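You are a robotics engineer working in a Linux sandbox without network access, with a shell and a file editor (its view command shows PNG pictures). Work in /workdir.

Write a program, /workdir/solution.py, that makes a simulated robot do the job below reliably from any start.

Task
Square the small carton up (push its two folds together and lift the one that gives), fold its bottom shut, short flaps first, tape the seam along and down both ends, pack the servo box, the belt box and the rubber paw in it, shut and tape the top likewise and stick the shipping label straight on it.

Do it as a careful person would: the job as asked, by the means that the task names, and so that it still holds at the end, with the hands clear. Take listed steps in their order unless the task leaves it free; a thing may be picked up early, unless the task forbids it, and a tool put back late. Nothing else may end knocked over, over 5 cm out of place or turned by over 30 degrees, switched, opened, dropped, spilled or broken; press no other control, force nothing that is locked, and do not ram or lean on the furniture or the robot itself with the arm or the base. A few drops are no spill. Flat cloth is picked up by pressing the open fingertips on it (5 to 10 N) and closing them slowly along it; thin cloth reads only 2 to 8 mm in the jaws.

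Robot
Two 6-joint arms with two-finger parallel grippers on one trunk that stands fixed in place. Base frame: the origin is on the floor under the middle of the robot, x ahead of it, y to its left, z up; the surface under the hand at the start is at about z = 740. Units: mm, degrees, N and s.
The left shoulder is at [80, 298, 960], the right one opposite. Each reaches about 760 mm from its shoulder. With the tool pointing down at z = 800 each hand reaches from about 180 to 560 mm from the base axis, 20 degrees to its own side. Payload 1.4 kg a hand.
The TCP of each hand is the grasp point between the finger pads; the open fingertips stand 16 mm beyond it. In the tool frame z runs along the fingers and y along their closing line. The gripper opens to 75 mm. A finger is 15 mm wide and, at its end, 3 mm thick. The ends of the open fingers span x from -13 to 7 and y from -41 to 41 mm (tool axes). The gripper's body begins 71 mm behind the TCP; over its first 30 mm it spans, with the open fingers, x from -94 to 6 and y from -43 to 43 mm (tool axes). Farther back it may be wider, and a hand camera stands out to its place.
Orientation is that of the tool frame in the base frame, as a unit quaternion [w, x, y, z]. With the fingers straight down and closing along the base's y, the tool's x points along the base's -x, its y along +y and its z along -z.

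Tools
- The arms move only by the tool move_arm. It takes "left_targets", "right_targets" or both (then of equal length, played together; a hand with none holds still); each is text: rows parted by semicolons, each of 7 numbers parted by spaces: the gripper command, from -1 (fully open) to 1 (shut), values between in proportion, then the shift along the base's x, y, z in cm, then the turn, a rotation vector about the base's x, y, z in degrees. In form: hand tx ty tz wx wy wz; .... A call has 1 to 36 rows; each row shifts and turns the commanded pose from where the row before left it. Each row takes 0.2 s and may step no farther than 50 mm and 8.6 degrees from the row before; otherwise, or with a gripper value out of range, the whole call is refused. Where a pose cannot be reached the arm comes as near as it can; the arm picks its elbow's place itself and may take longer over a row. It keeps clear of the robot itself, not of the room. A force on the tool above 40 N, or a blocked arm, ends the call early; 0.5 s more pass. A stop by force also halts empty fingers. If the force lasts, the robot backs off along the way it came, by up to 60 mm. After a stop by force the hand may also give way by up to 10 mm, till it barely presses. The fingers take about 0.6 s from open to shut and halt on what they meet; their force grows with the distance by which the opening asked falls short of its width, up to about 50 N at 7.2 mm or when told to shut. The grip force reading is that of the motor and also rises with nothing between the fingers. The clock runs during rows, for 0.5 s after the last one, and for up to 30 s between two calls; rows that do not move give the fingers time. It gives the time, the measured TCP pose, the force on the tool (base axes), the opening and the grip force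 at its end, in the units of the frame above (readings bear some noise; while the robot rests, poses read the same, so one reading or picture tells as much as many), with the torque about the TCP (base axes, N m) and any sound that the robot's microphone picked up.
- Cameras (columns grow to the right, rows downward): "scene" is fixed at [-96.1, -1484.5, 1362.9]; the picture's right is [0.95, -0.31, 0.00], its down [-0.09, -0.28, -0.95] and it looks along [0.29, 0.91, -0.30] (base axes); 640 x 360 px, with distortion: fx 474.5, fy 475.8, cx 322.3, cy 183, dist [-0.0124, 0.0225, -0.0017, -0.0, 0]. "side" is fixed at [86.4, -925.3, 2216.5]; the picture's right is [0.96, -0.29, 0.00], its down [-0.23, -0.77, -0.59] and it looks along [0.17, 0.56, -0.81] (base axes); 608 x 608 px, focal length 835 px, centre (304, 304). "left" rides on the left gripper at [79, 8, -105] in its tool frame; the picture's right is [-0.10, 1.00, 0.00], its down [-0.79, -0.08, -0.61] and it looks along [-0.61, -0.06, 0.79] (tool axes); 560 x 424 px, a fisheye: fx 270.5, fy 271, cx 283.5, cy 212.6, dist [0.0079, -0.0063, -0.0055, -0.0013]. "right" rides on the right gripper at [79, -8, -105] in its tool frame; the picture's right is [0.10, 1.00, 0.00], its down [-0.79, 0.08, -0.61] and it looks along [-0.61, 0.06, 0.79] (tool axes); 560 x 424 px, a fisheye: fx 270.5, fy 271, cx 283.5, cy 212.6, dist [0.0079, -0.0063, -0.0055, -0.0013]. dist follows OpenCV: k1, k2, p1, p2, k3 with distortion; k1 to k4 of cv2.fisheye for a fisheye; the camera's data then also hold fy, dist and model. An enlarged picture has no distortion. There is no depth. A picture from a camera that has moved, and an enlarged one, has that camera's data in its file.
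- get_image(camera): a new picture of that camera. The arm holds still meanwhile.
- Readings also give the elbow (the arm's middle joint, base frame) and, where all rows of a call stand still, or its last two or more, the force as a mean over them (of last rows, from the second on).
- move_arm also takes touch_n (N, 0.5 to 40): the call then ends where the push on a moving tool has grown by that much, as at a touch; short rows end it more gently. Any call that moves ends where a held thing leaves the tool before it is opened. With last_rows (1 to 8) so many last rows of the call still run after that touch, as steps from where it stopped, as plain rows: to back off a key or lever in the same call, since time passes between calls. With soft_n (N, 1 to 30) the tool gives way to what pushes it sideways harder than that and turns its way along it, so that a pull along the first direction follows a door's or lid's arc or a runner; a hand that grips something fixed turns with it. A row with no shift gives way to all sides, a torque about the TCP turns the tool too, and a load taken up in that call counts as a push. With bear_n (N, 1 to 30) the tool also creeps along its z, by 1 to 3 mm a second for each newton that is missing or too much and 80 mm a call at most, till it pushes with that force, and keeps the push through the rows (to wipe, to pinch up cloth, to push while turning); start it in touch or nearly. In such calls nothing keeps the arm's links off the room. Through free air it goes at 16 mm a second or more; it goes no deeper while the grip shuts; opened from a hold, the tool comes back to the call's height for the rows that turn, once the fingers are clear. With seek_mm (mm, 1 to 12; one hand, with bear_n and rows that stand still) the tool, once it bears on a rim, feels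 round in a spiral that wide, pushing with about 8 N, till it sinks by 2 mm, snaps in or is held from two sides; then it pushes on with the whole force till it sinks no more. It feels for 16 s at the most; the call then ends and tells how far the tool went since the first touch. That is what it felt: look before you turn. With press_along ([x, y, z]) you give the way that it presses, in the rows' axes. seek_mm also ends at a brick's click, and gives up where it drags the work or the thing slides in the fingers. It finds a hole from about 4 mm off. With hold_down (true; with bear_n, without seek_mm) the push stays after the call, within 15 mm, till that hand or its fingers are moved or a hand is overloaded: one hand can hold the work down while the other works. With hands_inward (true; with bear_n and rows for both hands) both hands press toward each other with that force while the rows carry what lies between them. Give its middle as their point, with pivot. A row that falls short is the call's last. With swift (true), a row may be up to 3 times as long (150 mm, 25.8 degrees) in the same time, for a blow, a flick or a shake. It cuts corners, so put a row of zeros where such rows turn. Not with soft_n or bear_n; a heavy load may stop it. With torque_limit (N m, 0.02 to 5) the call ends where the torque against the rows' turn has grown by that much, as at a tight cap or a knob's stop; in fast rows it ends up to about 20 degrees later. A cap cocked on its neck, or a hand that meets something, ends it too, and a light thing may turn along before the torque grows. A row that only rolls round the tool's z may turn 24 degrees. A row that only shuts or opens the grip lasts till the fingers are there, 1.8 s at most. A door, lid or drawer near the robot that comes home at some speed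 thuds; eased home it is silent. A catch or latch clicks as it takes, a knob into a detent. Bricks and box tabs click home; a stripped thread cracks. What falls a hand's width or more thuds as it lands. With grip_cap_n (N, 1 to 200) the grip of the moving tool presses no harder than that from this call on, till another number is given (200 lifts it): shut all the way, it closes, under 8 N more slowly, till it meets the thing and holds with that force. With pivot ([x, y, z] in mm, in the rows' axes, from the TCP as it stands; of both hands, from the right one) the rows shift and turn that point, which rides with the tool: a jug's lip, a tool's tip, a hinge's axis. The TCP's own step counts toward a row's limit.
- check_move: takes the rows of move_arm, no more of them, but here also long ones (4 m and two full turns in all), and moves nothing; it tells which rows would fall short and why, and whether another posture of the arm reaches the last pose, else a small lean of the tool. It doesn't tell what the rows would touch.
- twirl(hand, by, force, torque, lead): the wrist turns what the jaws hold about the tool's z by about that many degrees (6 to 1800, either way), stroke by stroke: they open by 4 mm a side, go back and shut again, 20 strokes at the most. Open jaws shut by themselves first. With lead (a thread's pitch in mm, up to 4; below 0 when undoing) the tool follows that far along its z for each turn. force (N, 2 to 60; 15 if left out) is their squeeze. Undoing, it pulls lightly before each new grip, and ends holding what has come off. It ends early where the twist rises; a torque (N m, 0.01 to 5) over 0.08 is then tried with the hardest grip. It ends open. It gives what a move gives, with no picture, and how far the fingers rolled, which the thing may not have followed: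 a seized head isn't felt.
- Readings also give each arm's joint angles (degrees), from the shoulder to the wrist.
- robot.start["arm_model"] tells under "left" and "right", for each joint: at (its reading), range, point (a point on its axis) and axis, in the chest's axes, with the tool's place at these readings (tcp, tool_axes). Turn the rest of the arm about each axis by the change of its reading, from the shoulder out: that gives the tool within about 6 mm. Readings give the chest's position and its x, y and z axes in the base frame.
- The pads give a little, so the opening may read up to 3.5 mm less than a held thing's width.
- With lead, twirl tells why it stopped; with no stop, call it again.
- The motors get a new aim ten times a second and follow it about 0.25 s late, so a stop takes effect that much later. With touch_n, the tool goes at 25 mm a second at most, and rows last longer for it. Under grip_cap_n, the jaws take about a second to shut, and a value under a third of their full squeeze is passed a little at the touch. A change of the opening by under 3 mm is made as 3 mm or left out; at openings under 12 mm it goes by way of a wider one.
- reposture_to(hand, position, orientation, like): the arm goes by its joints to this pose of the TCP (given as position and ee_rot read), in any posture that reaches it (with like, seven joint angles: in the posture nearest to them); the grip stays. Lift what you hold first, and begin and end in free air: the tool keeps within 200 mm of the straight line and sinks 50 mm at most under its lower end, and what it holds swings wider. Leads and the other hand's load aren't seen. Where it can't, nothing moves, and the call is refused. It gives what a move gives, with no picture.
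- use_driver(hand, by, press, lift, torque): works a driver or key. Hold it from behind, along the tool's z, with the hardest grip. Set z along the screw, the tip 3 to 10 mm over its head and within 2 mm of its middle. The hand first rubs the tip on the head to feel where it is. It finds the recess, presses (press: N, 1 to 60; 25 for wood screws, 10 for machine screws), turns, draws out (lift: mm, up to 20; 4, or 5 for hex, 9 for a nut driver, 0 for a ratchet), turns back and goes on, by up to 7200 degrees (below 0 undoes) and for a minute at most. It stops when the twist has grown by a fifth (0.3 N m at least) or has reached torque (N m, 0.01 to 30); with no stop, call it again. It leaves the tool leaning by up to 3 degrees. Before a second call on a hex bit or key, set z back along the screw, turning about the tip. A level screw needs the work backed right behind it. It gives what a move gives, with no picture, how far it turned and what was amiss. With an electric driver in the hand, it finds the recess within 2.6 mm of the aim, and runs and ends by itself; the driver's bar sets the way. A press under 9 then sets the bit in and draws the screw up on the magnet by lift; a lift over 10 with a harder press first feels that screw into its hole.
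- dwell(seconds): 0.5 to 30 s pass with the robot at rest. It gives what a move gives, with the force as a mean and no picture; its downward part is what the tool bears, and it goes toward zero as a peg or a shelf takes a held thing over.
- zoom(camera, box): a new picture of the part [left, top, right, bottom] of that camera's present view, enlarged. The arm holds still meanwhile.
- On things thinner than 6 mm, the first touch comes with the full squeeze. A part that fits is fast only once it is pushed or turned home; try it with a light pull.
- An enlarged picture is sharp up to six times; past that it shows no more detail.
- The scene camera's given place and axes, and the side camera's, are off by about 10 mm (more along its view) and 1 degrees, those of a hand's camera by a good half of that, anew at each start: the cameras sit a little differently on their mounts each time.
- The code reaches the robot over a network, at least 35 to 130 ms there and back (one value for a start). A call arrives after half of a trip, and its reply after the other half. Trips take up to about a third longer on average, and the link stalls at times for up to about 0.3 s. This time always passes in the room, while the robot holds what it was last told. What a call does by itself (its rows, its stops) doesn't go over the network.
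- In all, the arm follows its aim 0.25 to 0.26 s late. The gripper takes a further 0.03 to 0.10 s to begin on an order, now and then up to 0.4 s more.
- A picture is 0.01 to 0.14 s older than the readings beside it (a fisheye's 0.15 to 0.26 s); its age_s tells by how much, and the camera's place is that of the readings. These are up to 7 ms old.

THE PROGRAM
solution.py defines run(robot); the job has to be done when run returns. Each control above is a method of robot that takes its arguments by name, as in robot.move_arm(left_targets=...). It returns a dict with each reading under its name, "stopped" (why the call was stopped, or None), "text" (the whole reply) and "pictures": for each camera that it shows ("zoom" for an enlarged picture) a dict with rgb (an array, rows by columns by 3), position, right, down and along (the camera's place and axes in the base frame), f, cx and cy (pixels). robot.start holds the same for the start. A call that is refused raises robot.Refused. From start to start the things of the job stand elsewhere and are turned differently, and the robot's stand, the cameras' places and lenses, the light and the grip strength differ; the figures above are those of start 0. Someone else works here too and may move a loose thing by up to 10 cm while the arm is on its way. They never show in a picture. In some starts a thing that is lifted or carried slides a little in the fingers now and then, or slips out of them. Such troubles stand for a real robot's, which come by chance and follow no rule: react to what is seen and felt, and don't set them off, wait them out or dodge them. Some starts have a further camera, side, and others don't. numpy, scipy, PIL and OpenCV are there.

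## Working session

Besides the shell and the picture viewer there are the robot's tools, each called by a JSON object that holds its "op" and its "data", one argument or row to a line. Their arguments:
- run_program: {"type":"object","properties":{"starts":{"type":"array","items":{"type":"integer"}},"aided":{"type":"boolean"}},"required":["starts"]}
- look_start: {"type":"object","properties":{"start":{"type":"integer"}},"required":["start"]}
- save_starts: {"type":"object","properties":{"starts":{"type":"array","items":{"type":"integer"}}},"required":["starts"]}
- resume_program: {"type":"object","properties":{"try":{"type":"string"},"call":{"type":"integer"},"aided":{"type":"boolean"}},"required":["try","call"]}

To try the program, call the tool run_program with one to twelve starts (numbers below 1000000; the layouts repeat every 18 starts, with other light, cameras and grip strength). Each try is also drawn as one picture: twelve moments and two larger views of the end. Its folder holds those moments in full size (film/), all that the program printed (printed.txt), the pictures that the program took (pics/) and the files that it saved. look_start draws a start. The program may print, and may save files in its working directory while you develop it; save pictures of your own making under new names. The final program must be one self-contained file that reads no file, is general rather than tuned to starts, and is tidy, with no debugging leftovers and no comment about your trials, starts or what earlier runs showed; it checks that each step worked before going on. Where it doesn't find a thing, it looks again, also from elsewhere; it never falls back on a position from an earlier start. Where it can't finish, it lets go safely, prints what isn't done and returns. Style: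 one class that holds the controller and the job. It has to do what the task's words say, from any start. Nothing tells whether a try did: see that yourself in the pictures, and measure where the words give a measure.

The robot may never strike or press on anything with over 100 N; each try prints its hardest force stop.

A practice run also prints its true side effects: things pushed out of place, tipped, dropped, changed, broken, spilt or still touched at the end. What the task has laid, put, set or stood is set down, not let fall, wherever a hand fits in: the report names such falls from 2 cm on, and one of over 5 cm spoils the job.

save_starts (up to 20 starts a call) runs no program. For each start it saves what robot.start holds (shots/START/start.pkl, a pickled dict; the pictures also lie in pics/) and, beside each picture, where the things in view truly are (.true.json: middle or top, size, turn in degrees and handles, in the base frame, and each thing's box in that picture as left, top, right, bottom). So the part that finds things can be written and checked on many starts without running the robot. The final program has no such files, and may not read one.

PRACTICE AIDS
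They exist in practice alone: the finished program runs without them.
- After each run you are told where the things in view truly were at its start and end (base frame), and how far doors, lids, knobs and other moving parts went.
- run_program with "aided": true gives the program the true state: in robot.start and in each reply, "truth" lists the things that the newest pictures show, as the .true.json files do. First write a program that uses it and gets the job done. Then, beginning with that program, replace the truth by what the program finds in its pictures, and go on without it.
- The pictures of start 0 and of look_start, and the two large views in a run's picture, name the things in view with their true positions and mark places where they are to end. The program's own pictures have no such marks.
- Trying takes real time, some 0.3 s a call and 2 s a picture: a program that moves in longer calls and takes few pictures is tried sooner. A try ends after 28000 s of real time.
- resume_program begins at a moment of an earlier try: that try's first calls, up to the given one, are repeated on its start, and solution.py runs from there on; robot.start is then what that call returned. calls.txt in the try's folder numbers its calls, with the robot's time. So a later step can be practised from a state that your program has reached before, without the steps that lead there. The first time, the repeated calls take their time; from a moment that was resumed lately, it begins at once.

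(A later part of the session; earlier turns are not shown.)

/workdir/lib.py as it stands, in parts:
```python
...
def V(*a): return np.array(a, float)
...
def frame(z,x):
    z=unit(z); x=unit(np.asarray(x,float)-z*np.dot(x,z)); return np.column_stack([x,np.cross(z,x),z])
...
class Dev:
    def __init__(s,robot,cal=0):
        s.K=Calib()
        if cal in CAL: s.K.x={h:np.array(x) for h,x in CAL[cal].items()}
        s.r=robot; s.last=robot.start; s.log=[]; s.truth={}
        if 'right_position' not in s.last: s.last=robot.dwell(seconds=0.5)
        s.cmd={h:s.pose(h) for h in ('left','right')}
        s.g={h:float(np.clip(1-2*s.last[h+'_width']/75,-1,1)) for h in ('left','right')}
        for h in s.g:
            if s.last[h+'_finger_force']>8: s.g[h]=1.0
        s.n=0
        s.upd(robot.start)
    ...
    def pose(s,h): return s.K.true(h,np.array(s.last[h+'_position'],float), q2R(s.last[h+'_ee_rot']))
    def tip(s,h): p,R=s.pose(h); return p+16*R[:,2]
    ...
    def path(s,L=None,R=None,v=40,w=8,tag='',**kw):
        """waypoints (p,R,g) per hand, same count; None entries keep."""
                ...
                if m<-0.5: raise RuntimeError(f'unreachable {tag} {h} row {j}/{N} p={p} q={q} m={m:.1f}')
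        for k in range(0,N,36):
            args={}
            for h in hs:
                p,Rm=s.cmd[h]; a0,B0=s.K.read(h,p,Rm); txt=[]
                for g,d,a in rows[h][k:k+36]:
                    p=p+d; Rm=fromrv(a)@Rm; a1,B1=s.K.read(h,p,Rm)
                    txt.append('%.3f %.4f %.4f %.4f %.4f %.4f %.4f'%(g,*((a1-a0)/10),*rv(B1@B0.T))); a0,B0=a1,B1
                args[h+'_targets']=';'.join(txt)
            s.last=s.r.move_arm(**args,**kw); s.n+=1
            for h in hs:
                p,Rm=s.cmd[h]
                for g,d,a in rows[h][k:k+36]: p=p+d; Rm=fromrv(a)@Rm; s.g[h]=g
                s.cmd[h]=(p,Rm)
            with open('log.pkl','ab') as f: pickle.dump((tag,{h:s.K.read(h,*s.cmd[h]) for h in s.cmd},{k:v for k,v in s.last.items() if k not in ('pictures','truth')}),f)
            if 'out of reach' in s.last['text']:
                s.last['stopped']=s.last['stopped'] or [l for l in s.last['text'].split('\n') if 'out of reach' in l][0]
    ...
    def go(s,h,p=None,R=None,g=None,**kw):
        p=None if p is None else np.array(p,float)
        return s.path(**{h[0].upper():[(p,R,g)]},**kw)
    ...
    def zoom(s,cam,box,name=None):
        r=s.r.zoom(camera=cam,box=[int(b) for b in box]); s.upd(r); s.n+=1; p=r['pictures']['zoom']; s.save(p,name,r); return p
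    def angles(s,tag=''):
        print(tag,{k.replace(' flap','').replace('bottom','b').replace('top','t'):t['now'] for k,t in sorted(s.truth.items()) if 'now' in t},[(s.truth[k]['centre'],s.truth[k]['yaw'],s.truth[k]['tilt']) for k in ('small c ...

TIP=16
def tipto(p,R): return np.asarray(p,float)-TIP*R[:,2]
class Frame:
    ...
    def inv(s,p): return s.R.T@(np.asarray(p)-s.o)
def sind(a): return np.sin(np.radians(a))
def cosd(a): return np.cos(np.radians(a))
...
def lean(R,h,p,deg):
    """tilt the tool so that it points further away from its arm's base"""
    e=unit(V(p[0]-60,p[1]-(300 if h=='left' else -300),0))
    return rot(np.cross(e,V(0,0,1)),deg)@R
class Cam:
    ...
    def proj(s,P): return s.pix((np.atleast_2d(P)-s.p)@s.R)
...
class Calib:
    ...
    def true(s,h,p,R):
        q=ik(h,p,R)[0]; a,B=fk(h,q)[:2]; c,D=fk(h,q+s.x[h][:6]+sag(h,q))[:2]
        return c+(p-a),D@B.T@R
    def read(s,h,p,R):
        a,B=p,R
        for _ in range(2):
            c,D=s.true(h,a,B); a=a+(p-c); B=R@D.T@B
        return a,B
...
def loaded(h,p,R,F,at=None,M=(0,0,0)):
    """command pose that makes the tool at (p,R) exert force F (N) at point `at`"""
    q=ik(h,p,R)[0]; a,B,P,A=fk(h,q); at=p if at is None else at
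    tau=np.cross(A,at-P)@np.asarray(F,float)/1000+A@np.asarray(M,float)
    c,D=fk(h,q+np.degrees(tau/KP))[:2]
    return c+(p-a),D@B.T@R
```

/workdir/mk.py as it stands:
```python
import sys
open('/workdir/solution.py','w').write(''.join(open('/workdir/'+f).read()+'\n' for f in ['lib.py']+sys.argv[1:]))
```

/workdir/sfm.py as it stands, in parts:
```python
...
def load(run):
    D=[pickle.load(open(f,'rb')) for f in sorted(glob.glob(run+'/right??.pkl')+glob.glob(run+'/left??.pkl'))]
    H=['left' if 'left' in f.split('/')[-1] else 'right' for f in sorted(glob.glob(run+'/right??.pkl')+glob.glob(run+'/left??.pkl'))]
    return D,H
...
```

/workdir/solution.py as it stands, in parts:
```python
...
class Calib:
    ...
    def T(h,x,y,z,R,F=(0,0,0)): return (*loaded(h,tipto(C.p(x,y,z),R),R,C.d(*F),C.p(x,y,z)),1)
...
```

View /workdir/start0/pics/000_side.png

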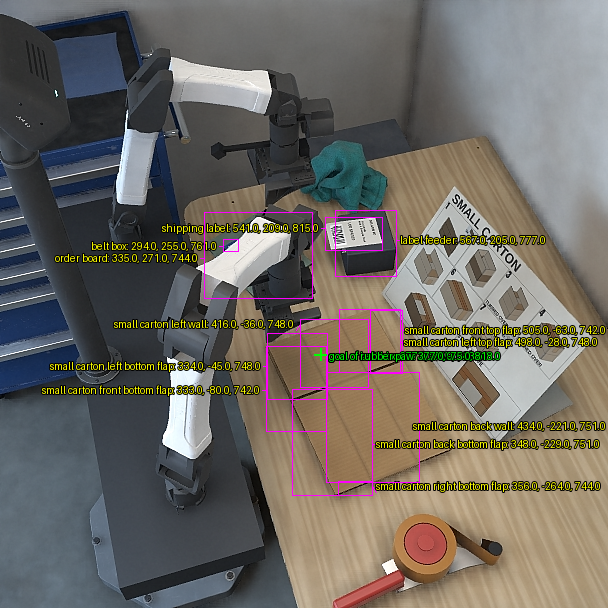

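View /workdir/runs/012_start0/film.png

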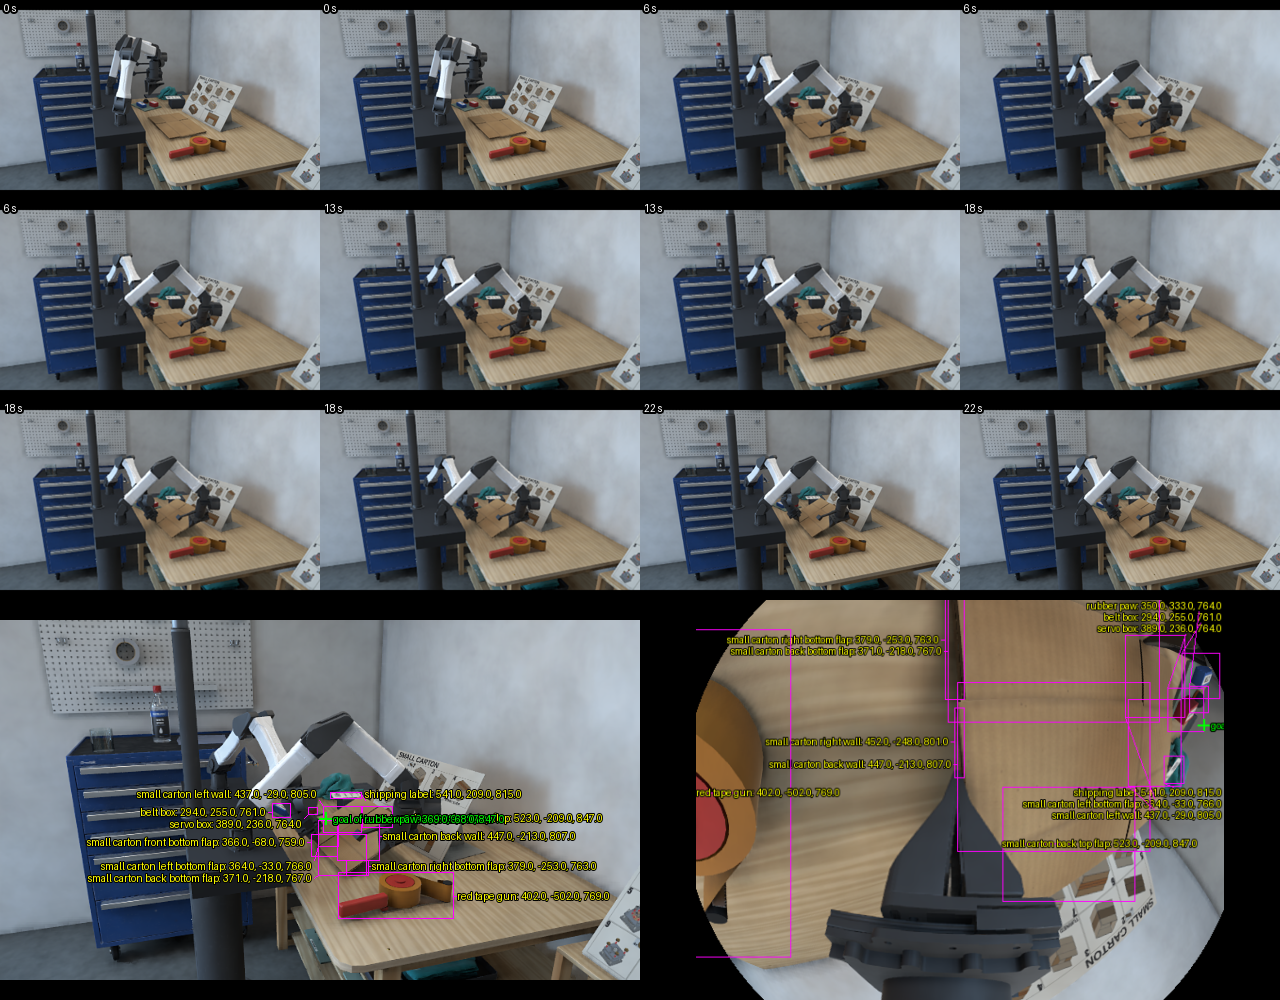

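```bash
cd /workdir; python3 -c "
import json
for t in json.load(open('shots/0/pics/000_side.true.json')): print(t)
" 2>&1 | cut -c1-400; ls runs; ls shots/0/pics
```

```text
time_s
things
002_start0
003_start0
004_start0
005_start0
006_start0
007_start0
008_start0
009_start0
010_start0
011_start0
012_start0
000_left.json
000_left.png
000_left.true.json
000_right.json
000_right.png
000_right.true.json
000_scene.json
000_scene.png
000_scene.true.json
000_side.json
000_side.png
000_side.true.json
```

```bash
cd /workdir; python3 -c "
import json
for t in json.load(open('shots/0/pics/000_side.true.json'))['things']: print({k:v for k,v in t.items() if k not in ('box',)})
" 2>&1 | cut -c1-330; ls runs/012_start0 runs/005_start0 runs/004_start0 runs/003_start0
```

```text
{'name': 'small carton', 'centre': [419.0, -71.0, 742.0], 'size': [220.0, 96.0, 4.0], 'yaw': -84.0, 'tilt': 0, 'foot_top_z': [740.0, 743.0]}
{'name': 'servo box', 'centre': [389.0, 236.0, 764.0], 'size': [62.0, 44.0, 32.0], 'yaw': 114.0, 'tilt': 0, 'foot_top_z': [748.0, 780.0]}
{'name': 'small carton inside', 'top': [377.0, -75.0, 818.0], 'size': [208.0, 138.0], 'yaw': -84.0}
{'name': 'belt box', 'centre': [294.0, 255.0, 761.0], 'size': [90.0, 40.0, 26.0], 'yaw': 109.0, 'tilt': 0, 'foot_top_z': [748.0, 774.0]}
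{'name': 'rubber paw', 'centre': [350.0, 333.0, 764.0], 'size': [44.0, 44.0, 33.0], 'yaw': -69.0, 'tilt': 0, 'foot_top_z': [748.0, 781.0]}
{'name': 'shipping label', 'centre': [541.0, 209.0, 815.0], 'size': [76.0, 114.0, 0.0], 'yaw': -98.0, 'tilt': 0, 'foot_top_z': [814.0, 816.0]}
{'name': 'order board', 'centre': [335.0, 271.0, 744.0], 'size': [200.0, 160.0, 8.0], 'yaw': 111.0, 'tilt': 0, 'foot_top_z': [740.0, 748.0]}
{'name': 'small carton left bottom flap', 'centre': [334.0, -45.0, 748.0], 'handles': [[307.0, -71.0, 749.0]], 'moves': 'turns', 'axis': [0.1, -0.99, 0.03], 'pivot': [372.0, -41.0, 748.0], 'now': 0.0, 'shut_open': [90.0, 0.0]}
{'name': 'small carton front bottom flap', 'centre': [333.0, -80.0, 742.0], 'handles': [[300.0, -47.0, 742.0]], 'moves': 'turns', 'axis': [-0.1, 1.0, 0.0], 'pivot': [371.0, -76.0, 742.0], 'now': 0.0, 'shut_open': [90.0, 0.0]}
{'name': 'small carton left wall', 'centre': [416.0, -36.0, 748.0], 'moves': 'turns', 'axis': [-1.0, -0.1, 0.0], 'pivot': [423.0, -111.0, 749.0], 'now': 2.0, 'shut_open': [90.0, 0.0]}
{'name': 'small carton back bottom flap', 'centre': [348.0, -229.0, 751.0], 'handles': [[322.0, -267.0, 751.0]], 'moves': 'turns', 'axis': [0.1, -1.0, 0.0], 'pivot': [386.0, -225.0, 751.0], 'now': 0.0, 'shut_open': [90.0, 0.0]}
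{'name': 'label feeder', 'centre': [567.0, 205.0, 777.0], 'size': [120.0, 118.0, 75.0], 'yaw': -98.0, 'tilt': 0, 'foot_top_z': [740.0, 815.0]}
{'name': 'small carton right bottom flap', 'centre': [356.0, -264.0, 744.0], 'handles': [[324.0, -243.0, 744.0]], 'moves': 'turns', 'axis': [-0.1, 0.99, -0.03], 'pivot': [394.0, -260.0, 744.0], 'now': -0.0, 'shut_open': [90.0, 0.0]}
{'name': 'small carton back wall', 'centre': [434.0, -221.0, 751.0], 'moves': 'turns', 'axis': [-1.0, -0.1, 0.0], 'pivot': [445.0, -330.0, 749.0], 'now': 178.0, 'shut_open': [90.0, 0.0]}
{'name': 'small carton left top flap', 'centre': [498.0, -28.0, 748.0], 'handles': [[528.0, -25.0, 748.0]], 'moves': 'turns', 'axis': [-0.1, 0.99, -0.03], 'pivot': [460.0, -32.0, 748.0], 'now': 0.0, 'shut_open': [90.0, 0.0]}
{'name': 'small carton front top flap', 'centre': [505.0, -63.0, 742.0], 'handles': [[535.0, -60.0, 742.0]], 'moves': 'turns', 'axis': [0.1, -1.0, 0.0], 'pivot': [467.0, -67.0, 742.0], 'now': 0.0, 'shut_open': [90.0, 0.0]}
runs/003_start0:
calls.txt
film
film.png
pics
printed.txt
solution.py

runs/004_start0:
calls.txt
film
film.png
g0.pkl
g0.png
g0z.pkl
g0z.png
g1.pkl
g1.png
g1z.pkl
g1z.png
g2.pkl
g2.png
g2z.pkl
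g2z.png
g3z.pkl
g3z.png
g4z.pkl
g4z.png
h0.pkl
h0.png
h1.pkl
h1.png
h2.pkl
h2.png
h3.pkl
h3.png
pics
printed.txt
solution.py

runs/005_start0:
a0.pkl
a0.png
a1.pkl
a1.png
a2.pkl
a2.png
a3.pkl
a3.png
calls.txt
film
film.png
pics
printed.txt
solution.py

runs/012_start0:
a0.pkl
a0.png
a1.pkl
a1.png
a2.pkl
a2.png
a3.pkl
a3.png
a4.pkl
a4.png
calls.txt
film
film.png
log.pkl
pics
printed.txt
solution.py
```

```bash
cd /workdir; python3 mont.py v/a.png 3 530 runs/004_start0/g0z.png runs/004_start0/g1z.png runs/004_start0/g2z.png runs/004_start0/g3z.png runs/004_start0/g4z.png runs/012_start0/a1.png; cat m.sh mont.py
```

```text
#!/bin/bash
# m.sh cols width glob...  : montage from the newest run
cd /workdir/runs/$(ls -t /workdir/runs | head -1); c=$1; w=$2; shift 2; python3 /workdir/mont.py /workdir/v/a.png $c $w $(eval ls $@)
import sys, cv2, numpy as np
def mont(files, out, cols=3, w=None, labels=None):
    ims=[]
    for i,f in enumerate(files):
        im=cv2.imread(f) if isinstance(f,str) else f.copy()
        if im is None: continue
        if w: im=cv2.resize(im,(w,int(im.shape[0]*w/im.shape[1])),interpolation=cv2.INTER_AREA if w<im.shape[1] else cv2.INTER_CUBIC)
        lab=labels[i] if labels else (f[-30:] if isinstance(f,str) else str(i))
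        cv2.putText(im,lab,(4,14),0,0.45,(0,0,0),3);cv2.putText(im,lab,(4,14),0,0.45,(0,255,255),1)
        ims.append(im)
    H=max(i.shape[0] for i in ims);W=max(i.shape[1] for i in ims)
    rows=(len(ims)+cols-1)//cols
    o=np.zeros((rows*H,cols*W,3),np.uint8)
    for k,im in enumerate(ims):
        o[k//cols*H:k//cols*H+im.shape[0],k%cols*W:k%cols*W+im.shape[1]]=im
    cv2.imwrite(out,o)
if __name__=='__main__':
    mont(sys.argv[4:],sys.argv[1],int(sys.argv[2]),int(sys.argv[3]) or None)
```

View /workdir/v/a.png

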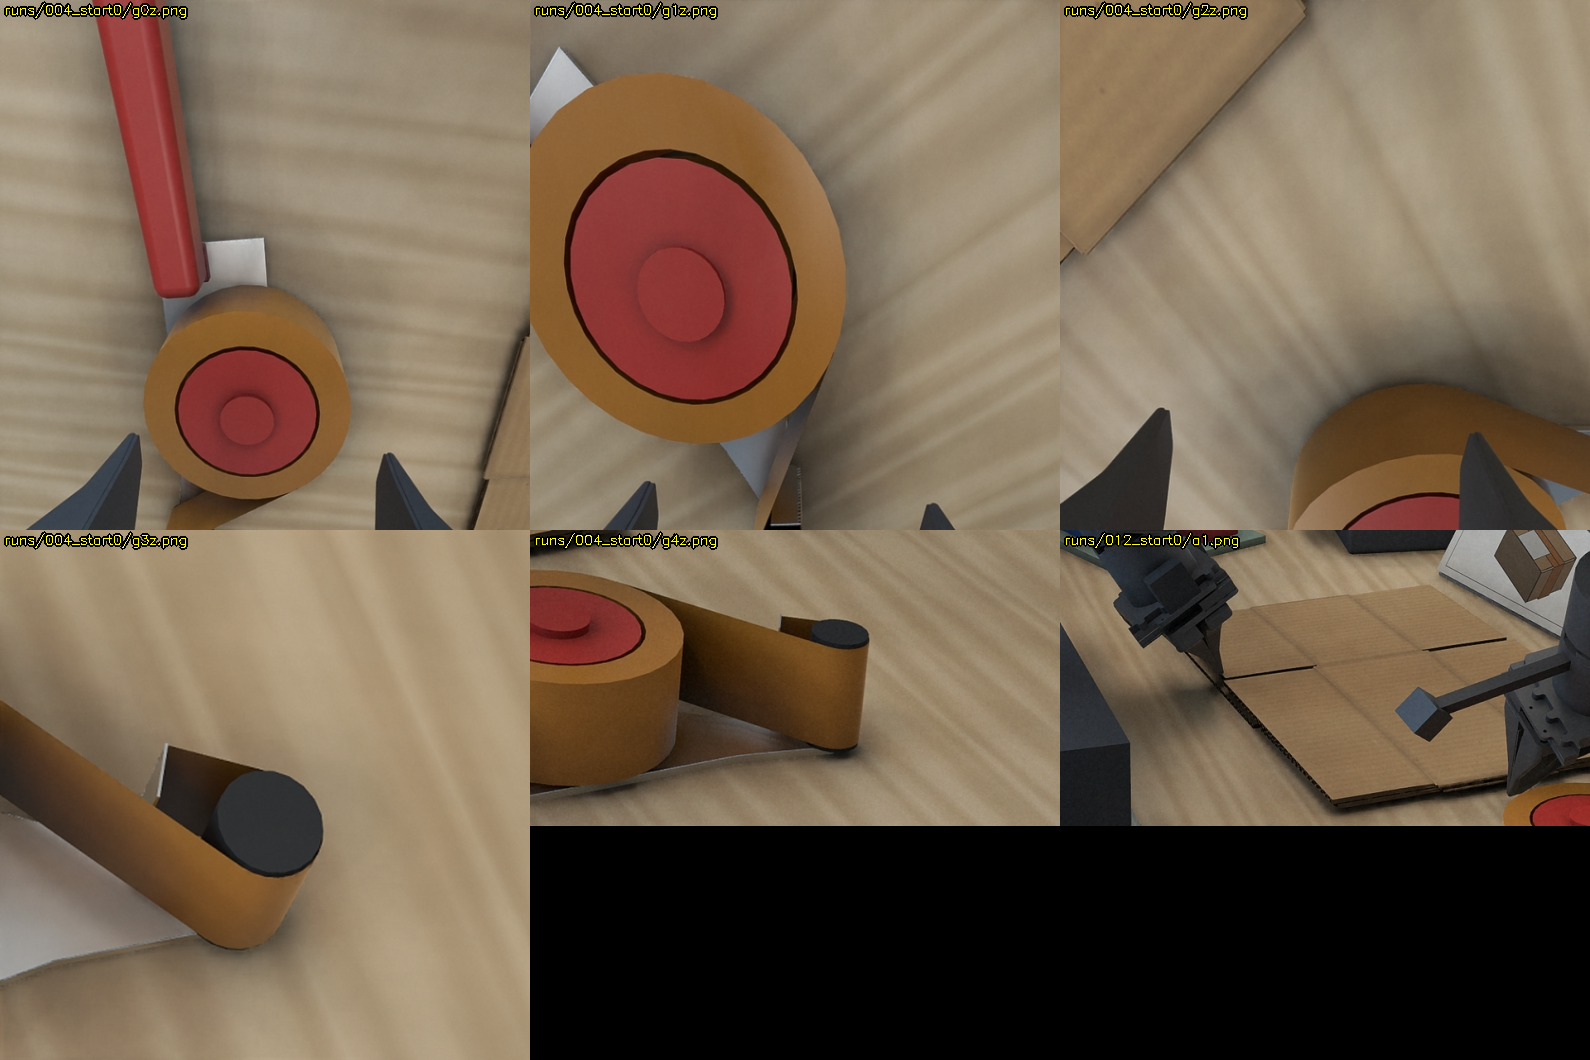

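```bash
cd /workdir; cat > e.py <<'E'
def run(robot):
    d=Dev(robot)
    t=d.truth['small carton']; C=Frame((t['centre'][0]-2,t['centre'][1],740),t['yaw'])
    S=Cam(robot.start['pictures']['scene'])
    def look(n,at,w=50):
        u=S.proj(at)[0]; d.zoom('scene',[u[0]-w,u[1]-w*0.56,u[0]+w,u[1]+w*0.56],n); d.angles(n)
    # finger shape
    R=frame(V(0,0,-1),V(-1,0,0)); d.go('right',(330,-330,880),R,1); look('f0',d.pose('right')[0]+V(0,0,25),45)
    R=frame(V(0,0,-1),V(-0.35,-1,0)); d.go('right',(330,-330,880),R,-0.3); look('f1',d.pose('right')[0]+V(0,0,25),45)
    e,a=30,40
    l=frame(C.d(cosd(e)*sind(a),cosd(e)*cosd(a),-sind(e)),C.d(-cosd(a),sind(a),0))
    sg=-np.sign(l[2,1]); off=V(0,sg*39,16)
    def L(x,y,z,F=(0,0,0)): return (*loaded('left',C.p(x,y,z)-l@off,l,C.d(*F),C.p(x,y,z)),-1)
    r=lean(frame(V(0,0,-1),C.d(0,-1,0)),'right',C.p(150,130,0),12)
    def Rt(x,y,z,F=(0,0,0)): return (*loaded('right',tipto(C.p(x,y,z),r),r,C.d(*F),C.p(x,y,z)),1)
    def tips():
        p,R=d.pose('left'); print('   tips',C.inv(p+R@off),C.inv(d.tip('right')),'F',C.R.T@np.array(d.last['left_wrist_force']),C.R.T@np.array(d.last['right_wrist_force']))
    d.path(R=[Rt(60,140,100),Rt(60,140,20)])
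    d.path(R=[Rt(60,136,0,(0,0,-6))],v=8); tips()
    d.path(L=[L(15,-140,120),L(15,-140,25)],tag='pre'); tips()
    d.path(L=[L(15,-140,-3)],v=5); tips(); at=C.p(30,-115,15); look('a0',at,36)
    d.path(L=[L(15,-140,10)],v=5); tips()
    d.path(L=[L(15,-116,10)],v=4); tips(); look('a1',at,36)
    d.path(L=[L(15,-112,5,(0,1.5,-1))],v=3); tips(); look('a2',at,36)
    d.path(L=[L(15,-100,5,(0,4,-1))],v=3); tips(); look('a3',at,36)
    d.path(L=[L(15,-85,5,(0,5,-1))],v=3); tips(); look('a4',at,50)
    d.path(L=[L(15,-65,5,(0,5,-1))],v=3); tips(); look('a5',at,70)
E
python3 mk.py e.py
```

```text
(no output)
```

{"op": "run_program", "data": {
  "starts": [0],
  "aided": true
}}

```text
start 0: the program crashed; ended at 5 s after 4 calls; force stops 0; side effects: none; picture: runs/013_start0/film.png
truly, at the start (base frame, mm): small carton middle [419.0, -71.0, 742.0], turned -84.0 degrees; servo box middle [389.0, 236.0, 764.0], turned 114.0 degrees; small carton inside top [377.0, -75.0, 818.0], turned -84.0 degrees; belt box middle [294.0, 255.0, 761.0], turned 109.0 degrees; rubber paw middle [350.0, 333.0, 764.0], turned -69.0 degrees; shipping label middle [541.0, 209.0, 815.0], turned -98.0 degrees; order board middle [335.0, 271.0, 744.0], turned 111.0 degrees; small carton left bottom flap middle [334.0, -45.0, 748.0], turned to 0.0 degrees (shut 90.0, open 0.0); small carton front bottom flap middle [333.0, -80.0, 742.0], turned to 0.0 degrees (shut 90.0, open 0.0); small carton left wall middle [416.0, -36.0, 748.0], turned to 2.0 degrees (shut 90.0, open 0.0); small carton back bottom flap middle [348.0, -229.0, 751.0], turned to 0.0 degrees (shut 90.0, open 0.0); label feeder middle [567.0, 205.0, 777.0], turned -98.0 degrees; small carton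 right bottom flap middle [356.0, -264.0, 744.0], turned to -0.0 degrees (shut 90.0, open 0.0); small carton back wall middle [434.0, -221.0, 751.0], turned to 178.0 degrees (shut 90.0, open 0.0); small carton left top flap middle [498.0, -28.0, 748.0], turned to 0.0 degrees (shut 90.0, open 0.0); small carton front top flap middle [505.0, -63.0, 742.0], turned to 0.0 degrees (shut 90.0, open 0.0)
truly, at the end (base frame, mm): small carton middle [419.0, -71.0, 742.0], turned -84.0 degrees; servo box middle [389.0, 236.0, 764.0], turned 114.0 degrees; small carton inside top [377.0, -75.0, 818.0], turned -84.0 degrees; belt box middle [294.0, 255.0, 761.0], turned 109.0 degrees; rubber paw middle [350.0, 333.0, 764.0], turned -69.0 degrees; shipping label middle [541.0, 209.0, 815.0], turned -98.0 degrees; small carton right bottom flap middle [356.0, -264.0, 744.0], turned to -0.0 degrees (shut 90.0, open 0.0); small carton back bottom flap middle [348.0, -229.0, 751.0], turned to 0.0 degrees (shut 90.0, open 0.0); small carton right wall middle [438.0, -256.0, 744.0], turned to 2.0 degrees (shut 90.0, open 0.0); small carton back wall middle [434.0, -221.0, 751.0], turned to 178.0 degrees (shut 90.0, open 0.0); order board middle [335.0, 271.0, 744.0], turned 111.0 degrees; red tape gun middle [402.0, -502.0, 769.0], turned 8.0 degrees; small carton right top flap middle [520.0, -247.0, 744.0], turned to -0.0 degrees (shut 90.0, open 0.0); small carton back top flap middle [520.0, -212.0, 751.0], turned to 0.0 degrees (shut 90.0, open 0.0); label feeder middle [567.0, 205.0, 777.0], turned -98.0 degrees; small carton front bottom flap middle [333.0, -80.0, 742.0], turned to 0.0 degrees (shut 90.0, open 0.0)
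truly, parts that move: small carton left bottom flap turns from 90 (shut) to 0 (open) degrees: 0 at the start, 0 to 0 on the way, 0 at the end; small carton front bottom flap turns from 90 (shut) to 0 (open) degrees: 0 at the start, 0 to 0 on the way, 0 at the end; small carton left wall turns from 90 (shut) to 0 (open) degrees: 2 at the start, 2 to 2 on the way, 2 at the end; small carton back bottom flap turns from 90 (shut) to 0 (open) degrees: 0 at the start, 0 to 0 on the way, 0 at the end; small carton right bottom flap turns from 90 (shut) to 0 (open) degrees: -0 at the start, -0 to -0 on the way, -0 at the end; small carton back wall turns from 90 (shut) to 0 (open) degrees: 178 at the start, 178 to 178 on the way, 178 at the end; small carton left top flap turns from 90 (shut) to 0 (open) degrees: 0 at the start, 0 to 0 on the way, 0 at the end; small carton front top flap turns from 90 (shut) to 0 (open) degrees: 0 at the start, 0 to 0 on the way, 0 at the end
f0 {'back b': 0.0, 'back t': 0.0, 'back wall': 178.0, 'front b': 0.0, 'front t': 0.0, 'left b': 0.0, 'left t': 0.0, 'left wall': 2.0, 'right b': -0.0, 'right t': -0.0, 'right wall': 2.0} [([419.0, -71.0, 742.0], -84.0, 0)] call 2
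f1 {'back b': 0.0, 'back t': 0.0, 'back wall': 178.0, 'front b': 0.0, 'front t': 0.0, 'left b': 0.0, 'left t': 0.0, 'left wall': 2.0, 'right b': -0.0, 'right t': -0.0, 'right wall': 2.0} [([419.0, -71.0, 742.0], -84.0, 0)] call 4
Traceback (most recent call last):
  File "solution.py", line 316, in run
    d.path(R=[Rt(60,140,100),Rt(60,140,20)])
    ~~~~~~^^^^^^^^^^^^^^^^^^^^^^^^^^^^^^^^^^
  File "solution.py", line 90, in path
    if m<-0.5: raise RuntimeError(f'unreachable {tag} {h} row {j}/{N} p={p} q={q} m={m:.1f}')
               ^^^^^^^^^^^^^^^^^^^^^^^^^^^^^^^^^^^^^^^^^^^^^^^^^^^^^^^^^^^^^^^^^^^^^^^^^^^^^^
RuntimeError: unreachable  right row 8/11 p=[ 559.2 -116.6  855.7] q=[19.7 74.5 13.8 79.9 91.9 13.5] m=-35.6
```

```bash
cd /workdir; cat > dry.py <<'E'
"""dry run of solution.py on a mock robot (perfect tracking) to catch IK / syntax errors"""
import sys, os, pickle, json, glob, runpy, io, contextlib, numpy as np
from scipy.spatial.transform import Rotation as Rot
S=int(sys.argv[1]) if len(sys.argv)>1 else 0
class Mock:
    class Refused(Exception): pass
    def __init__(s):
        s.start=pickle.load(open(f'/workdir/shots/{S}/start.pkl','rb')); T={}
        for f in glob.glob(f'/workdir/shots/{S}/pics/*.true.json'):
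            for t in json.load(open(f))['things']: T[t['name']]=t
        s.start['truth']=list(T.values()); s.r=dict(s.start); s.r['stopped']=None; s.t=0
    def out(s): s.r['time']=round(s.t,1); s.r['text']=''; return dict(s.r)
    def move_arm(s,**k):
        for h in ('left','right'):
            if h+'_targets' not in k: continue
            rows=np.array([[float(x) for x in r.split()] for r in k[h+'_targets'].split(';')]); assert len(rows)<=36
            p=np.array(s.r[h+'_position'],float); q=s.r[h+'_ee_rot']; R=Rot.from_quat([*q[1:],q[0]]); m=3 if k.get('swift') else 1
            for r in rows:
                assert np.linalg.norm(r[1:4])<=5*m and np.linalg.norm(r[4:])<=8.6*m,r
                p=p+r[1:4]*10; R=Rot.from_rotvec(np.radians(r[4:]))*R
            q=R.as_quat(); s.r[h+'_position']=list(p); s.r[h+'_ee_rot']=[q[3],*q[:3]]; s.r[h+'_width']=(1-r[0])*37.5
        s.t+=0.2*len(rows)+0.5; return s.out()
    def dwell(s,seconds): s.t+=seconds; o=s.out(); o['left_mean force']=o['right_mean force']=[0,0,0]; return o
    def get_image(s,camera): return dict(pictures={camera:s.start['pictures'][camera]},truth=s.start['truth'])
    def zoom(s,camera,box): return dict(pictures={'zoom':s.start['pictures'][camera]},truth=s.start['truth'])
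os.makedirs('/tmp/dry',exist_ok=True); os.chdir('/tmp/dry'); m=Mock(); buf=io.StringIO()
try:
    with contextlib.redirect_stdout(buf): runpy.run_path('/workdir/solution.py')['run'](m)
    print('dry ok, t=%.0f'%m.t)
except Exception as e:
    import traceback; tb=traceback.extract_tb(e.__traceback__)
    print('DRY FAIL',repr(e)); [print('  ',f.lineno,f.line[:150]) for f in tb if f.filename.endswith('solution.py')]
if '-v' in sys.argv: print(buf.getvalue())
E
python3 - <<'E'
import re
s=open('/workdir/lib.py').read()
a=s.index("    def angles(s,tag=''):"); b=s.index("TIP=16")
s=s[:a]+'''    def angles(s,tag=''):
        T=s.truth; g=lambda k: T[k]['now'] if k in T else '?'; c=T.get('small carton',{})
        print(tag,'walls L/R/B',g('left wall'),g('right wall'),g('back wall'),*[f"| {e[0]} LRFB "+' '.join(str(g(f'{w} {e} flap')) for w in ('left','right','front','back')) for e in ('bottom','top')],'|',c.get('centre'),c.get('yaw'),c.get('tilt'),'call',s.n)

'''+s[b:]
open('/workdir/lib.py','w').write(s)
E
sed -i "s/C.p(150,130,0),12)/C.p(150,130,0),27)/" e.py; python3 mk.py e.py; python3 dry.py; ./m.sh 2 640 'f?.png'
```

```text
dry ok, t=25
```

View /workdir/v/a.png

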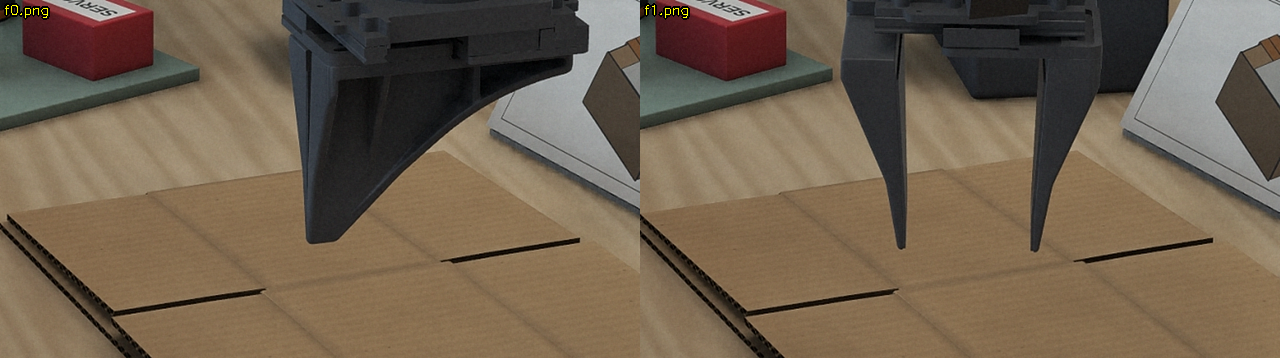

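```bash
cd /workdir; sed -i "/look('f[01]'/d" e.py; python3 mk.py e.py; python3 dry.py
```

```text
dry ok, t=21
```

{"op": "run_program", "data": {
  "starts": [0],
  "aided": true
}}

```text
start 0: the program ran to its end; ended at 18 s after 16 calls; force stops 0; side effects: parcel back top is still touched; picture: runs/014_start0/film.png
truly, at the start (base frame, mm): small carton middle [419.0, -71.0, 742.0], turned -84.0 degrees; servo box middle [389.0, 236.0, 764.0], turned 114.0 degrees; small carton inside top [377.0, -75.0, 818.0], turned -84.0 degrees; belt box middle [294.0, 255.0, 761.0], turned 109.0 degrees; rubber paw middle [350.0, 333.0, 764.0], turned -69.0 degrees; shipping label middle [541.0, 209.0, 815.0], turned -98.0 degrees; order board middle [335.0, 271.0, 744.0], turned 111.0 degrees; small carton left bottom flap middle [334.0, -45.0, 748.0], turned to 0.0 degrees (shut 90.0, open 0.0); small carton front bottom flap middle [333.0, -80.0, 742.0], turned to 0.0 degrees (shut 90.0, open 0.0); small carton left wall middle [416.0, -36.0, 748.0], turned to 2.0 degrees (shut 90.0, open 0.0); small carton back bottom flap middle [348.0, -229.0, 751.0], turned to 0.0 degrees (shut 90.0, open 0.0); label feeder middle [567.0, 205.0, 777.0], turned -98.0 degrees; small carton right bottom flap middle [356.0, -264.0, 744.0], turned to -0.0 degrees (shut 90.0, open 0.0); small carton back wall middle [434.0, -221.0, 751.0], turned to 178.0 degrees (shut 90.0, open 0.0); small carton left top flap middle [498.0, -28.0, 748.0], turned to 0.0 degrees (shut 90.0, open 0.0); small carton front top flap middle [505.0, -63.0, 742.0], turned to 0.0 degrees (shut 90.0, open 0.0)
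truly, at the end (base frame, mm): small carton middle [419.0, -71.0, 742.0], turned -84.0 degrees; servo box middle [389.0, 236.0, 764.0], turned 114.0 degrees; small carton inside top [377.0, -76.0, 818.0], turned -84.0 degrees; belt box middle [294.0, 255.0, 761.0], turned 109.0 degrees; rubber paw middle [350.0, 333.0, 764.0], turned -69.0 degrees; shipping label middle [541.0, 209.0, 815.0], turned -98.0 degrees; small carton front top flap middle [505.0, -63.0, 742.0], turned to 0.0 degrees (shut 90.0, open 0.0); small carton back top flap middle [520.0, -212.0, 751.0], turned to 0.5 degrees (shut 90.0, open 0.0); small carton left top flap middle [498.0, -28.0, 748.0], turned to 0.0 degrees (shut 90.0, open 0.0); small carton right top flap middle [519.0, -247.0, 744.0], turned to -0.1 degrees (shut 90.0, open 0.0); small carton front bottom flap middle [333.0, -80.0, 742.0], turned to 0.0 degrees (shut 90.0, open 0.0); small carton left bottom flap middle [334.0, -45.0, 748.0], turned to 0.0 degrees (shut 90.0, open 0.0); small carton back wall middle [434.0, -221.0, 751.0], turned to 178.0 degrees (shut 90.0, open 0.0); carton leaflet middle [703.0, -104.0, 873.0], turned -78.0 degrees; small carton left wall middle [416.0, -36.0, 748.0], turned to 2.0 degrees (shut 90.0, open 0.0); small carton right wall middle [437.0, -256.0, 744.0], turned to 2.0 degrees (shut 90.0, open 0.0)
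truly, parts that move: small carton left bottom flap turns from 90 (shut) to 0 (open) degrees: 0 at the start, 0 to 0 on the way, 0 at the end; small carton front bottom flap turns from 90 (shut) to 0 (open) degrees: 0 at the start, 0 to 0 on the way, 0 at the end; small carton left wall turns from 90 (shut) to 0 (open) degrees: 2 at the start, 2 to 2 on the way, 2 at the end; small carton back bottom flap turns from 90 (shut) to 0 (open) degrees: 0 at the start, 0 to 0 on the way, 0 at the end; small carton right bottom flap turns from 90 (shut) to 0 (open) degrees: -0 at the start, -0 to -0 on the way, -0 at the end; small carton back wall turns from 90 (shut) to 0 (open) degrees: 178 at the start, 178 to 178 on the way, 178 at the end; small carton left top flap turns from 90 (shut) to 0 (open) degrees: 0 at the start, 0 to 0 on the way, 0 at the end; small carton front top flap turns from 90 (shut) to 0 (open) degrees: 0 at the start, 0 to 0 on the way, 0 at the end
 STOP left hand out of reach, approached as far as the arm can: row 1 (row 1: the arm would meet the robot's body; short by 5.0 mm and 0.0 degrees)
   tips [  16.1 -139.2   98.8] [ 60.  132.8  -2.8] F [0.3 0.1 1.4] [-0.2 -1.2  6.2]
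 t=11.7 | l p[ 284.9 -104.4  880.5] e[-23.   -3.2  88.7] er[-0.2 -0.   0.6] F[-0.3  0.3  0.6] w75.1 STOP left hand out of reach, approached as far as the arm can: row 1 (row 1: the arm would meet the robot's body; short by 5.0 mm and 0.0 degrees)
   tips [  16.  -139.2   98.7] [ 60.  132.8  -2.8] F [-0.3 -0.3  0.6] [ 0.3 -0.3  5.7]
a1 walls L/R/B 2.0 2.0 178.0 | b LRFB 0.0 -0.0 0.0 0.0 | t LRFB 0.0 -0.1 0.0 0.5 | [419.0, -71.0, 742.0] -84.0 0 call 8
 t=13.6 | l p[ 284.9 -104.4  880.4] e[-30.2  -9.1  96.4] er[-1.2  0.1 -0.2] F[-0.4 -0.2  1.6] w75.1 STOP left hand out of reach, approached as far as the arm can: row 5 (row 5: the arm would meet the robot's body; short by 3.0 mm and 0.0 degrees)
   tips [  16.  -139.2   98.6] [ 60.  132.8  -2.8] F [ 0.2 -0.4  1.6] [-0.2 -1.1  6.2]
a2 walls L/R/B 2.0 2.0 178.0 | b LRFB 0.0 -0.0 0.0 0.0 | t LRFB 0.0 -0.1 0.0 0.5 | [419.0, -71.0, 742.0] -84.0 0 call 10
 t=15.2 | l p[ 284.8 -104.3  880.3] e[-50.2 -15.   91.6] er[-1.2  1.3 -1.9] F[ 0.4 -0.7  1.3] w75.1 STOP left hand out of reach, approached as far as the arm can: row 4 (row 4: the arm would meet the robot's body; short by 3.0 mm and 0.0 degrees)
   tips [  15.9 -139.3   98.5] [ 60.  132.8  -2.8] F [0.7 0.3 1.3] [ 0.6 -1.1  5.7]
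a3 walls L/R/B 2.0 2.0 178.0 | b LRFB 0.0 -0.0 0.0 0.0 | t LRFB 0.0 -0.1 0.0 0.5 | [419.0, -71.0, 742.0] -84.0 0 call 12
 t=16.6 | l p[ 284.8 -104.3  880.2] e[-64.8 -17.4  84.4] er[-1.   1.8 -2.4] F[-0.3 -0.7  1.8] w75.1 STOP left hand out of reach, approached as far as the arm can: row 3 (row 3: the arm would meet the robot's body; short by 3.0 mm and 0.0 degrees)
   tips [  15.9 -139.3   98.4] [ 60.  132.8  -2.8] F [ 0.7 -0.4  1.8] [-0.  -1.1  5.5]
a4 walls L/R/B 2.0 2.0 178.0 | b LRFB 0.0 -0.0 0.0 0.0 | t LRFB 0.0 -0.1 0.0 0.5 | [419.0, -71.0, 742.0] -84.0 0 call 14
 t=17.9 | l p[ 285.2 -104.2  880.2] e[-73.7 -17.   73.9] er[-0.8  1.6 -2.3] F[0.2 0.2 1.2] w75.1 STOP left hand out of reach, approached as far as the arm can: row 2 (row 2: the arm would meet the robot's body; short by 3.0 mm and 0.0 degrees)
   tips [  15.9 -138.9   98.4] [ 60.  132.8  -2.8] F [-0.2  0.2  1.2] [ 0.9 -0.4  6.8]
a5 walls L/R/B 2.0 2.0 178.0 | b LRFB 0.0 -0.0 0.0 0.0 | t LRFB 0.0 -0.1 0.0 0.5 | [419.0, -71.0, 742.0] -84.0 0 call 16
```

```bash
cd /workdir; ./m.sh 3 530 'a?.png'
```

```text
(no output)
```

View /workdir/v/a.png

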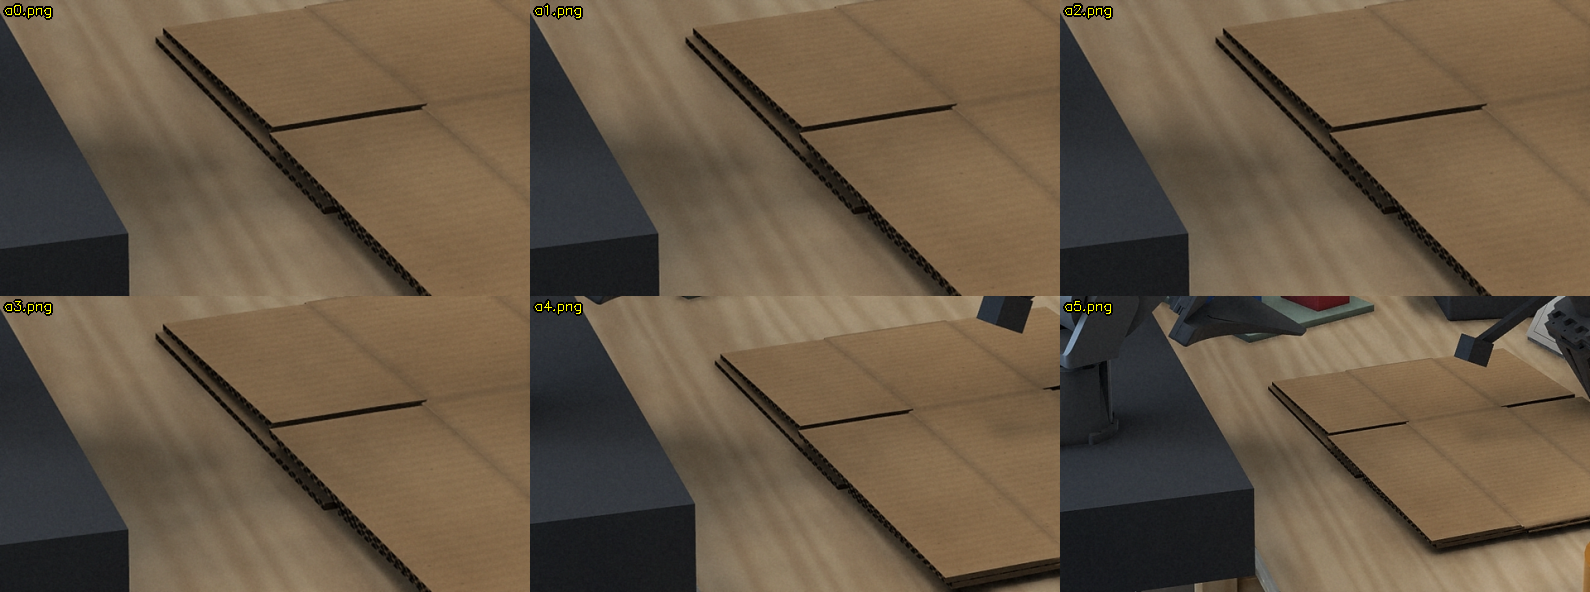

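```bash
cd /workdir; cat > e.py <<'E'
def run(robot):
    d=Dev(robot)
    t=d.truth['small carton']; C=Frame((t['centre'][0]-2,t['centre'][1],740),t['yaw'])
    S=Cam(robot.start['pictures']['scene'])
    def look(n,at,w=50):
        u=S.proj(at)[0]; d.zoom('scene',[u[0]-w,u[1]-w*0.56,u[0]+w,u[1]+w*0.56],n); d.angles(n); tips()
    l=frame(C.d(0.15,sind(30),-cosd(30)),C.d(-1,0,0)); r=frame(C.d(-sind(25),0,-cosd(25)),C.d(-1,0,0))
    sg=-np.sign(l[2,1]); off=V(0,sg*39,16)
    def L(x,y,z,F=(0,0,0)): return (*loaded('left',C.p(x,y,z)-l@off,l,C.d(*F),C.p(x,y,z)),-1)
    def Rt(x,y,z,F=(0,0,0)): return (*loaded('right',C.p(x,y,z)-r@V(6,0,16),r,C.d(*F),C.p(x,y,z)),1)
    def tips():
        p,R=d.pose('left'); P,Q=d.pose('right'); print('   tips',C.inv(p+R@off),C.inv(P+Q@V(6,0,16)),'F',C.R.T@np.array(d.last['left_wrist_force']),C.R.T@np.array(d.last['right_wrist_force']))
    d.path(R=[Rt(275,-105,150)])
    d.path(L=[L(20,-135,100),L(20,-135,20)],R=[Rt(275,-105,100),Rt(275,-105,20)])
    d.path(L=[L(20,-135,-3)],R=[Rt(275,-105,0)],v=10); tips(); at=C.p(120,-100,20)
    d.path(L=[L(20,-135,9)],v=5); tips()
    d.path(L=[L(20,-112,7)],v=4); look('a0',at)
    d.path(L=[L(20,-112,3,(0,1,-8))],v=4); look('a1',at)
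    d.path(R=[Rt(260,-105,4,(-3,0,0)),Rt(259,-105,20,(-3,0,1))],v=4); look('a2',at)
    d.path(R=[Rt(256,-105,35,(-3,0,2))],v=4); look('a3',at)
    d.path(R=[Rt(250,-105,55,(-3,0,2))],v=4); look('a4',at)
    d.path(R=[Rt(275,-105,55),Rt(275,-105,100)],v=10); look('a5',at)
E
python3 mk.py e.py; python3 dry.py
```

```text
dry ok, t=21
```

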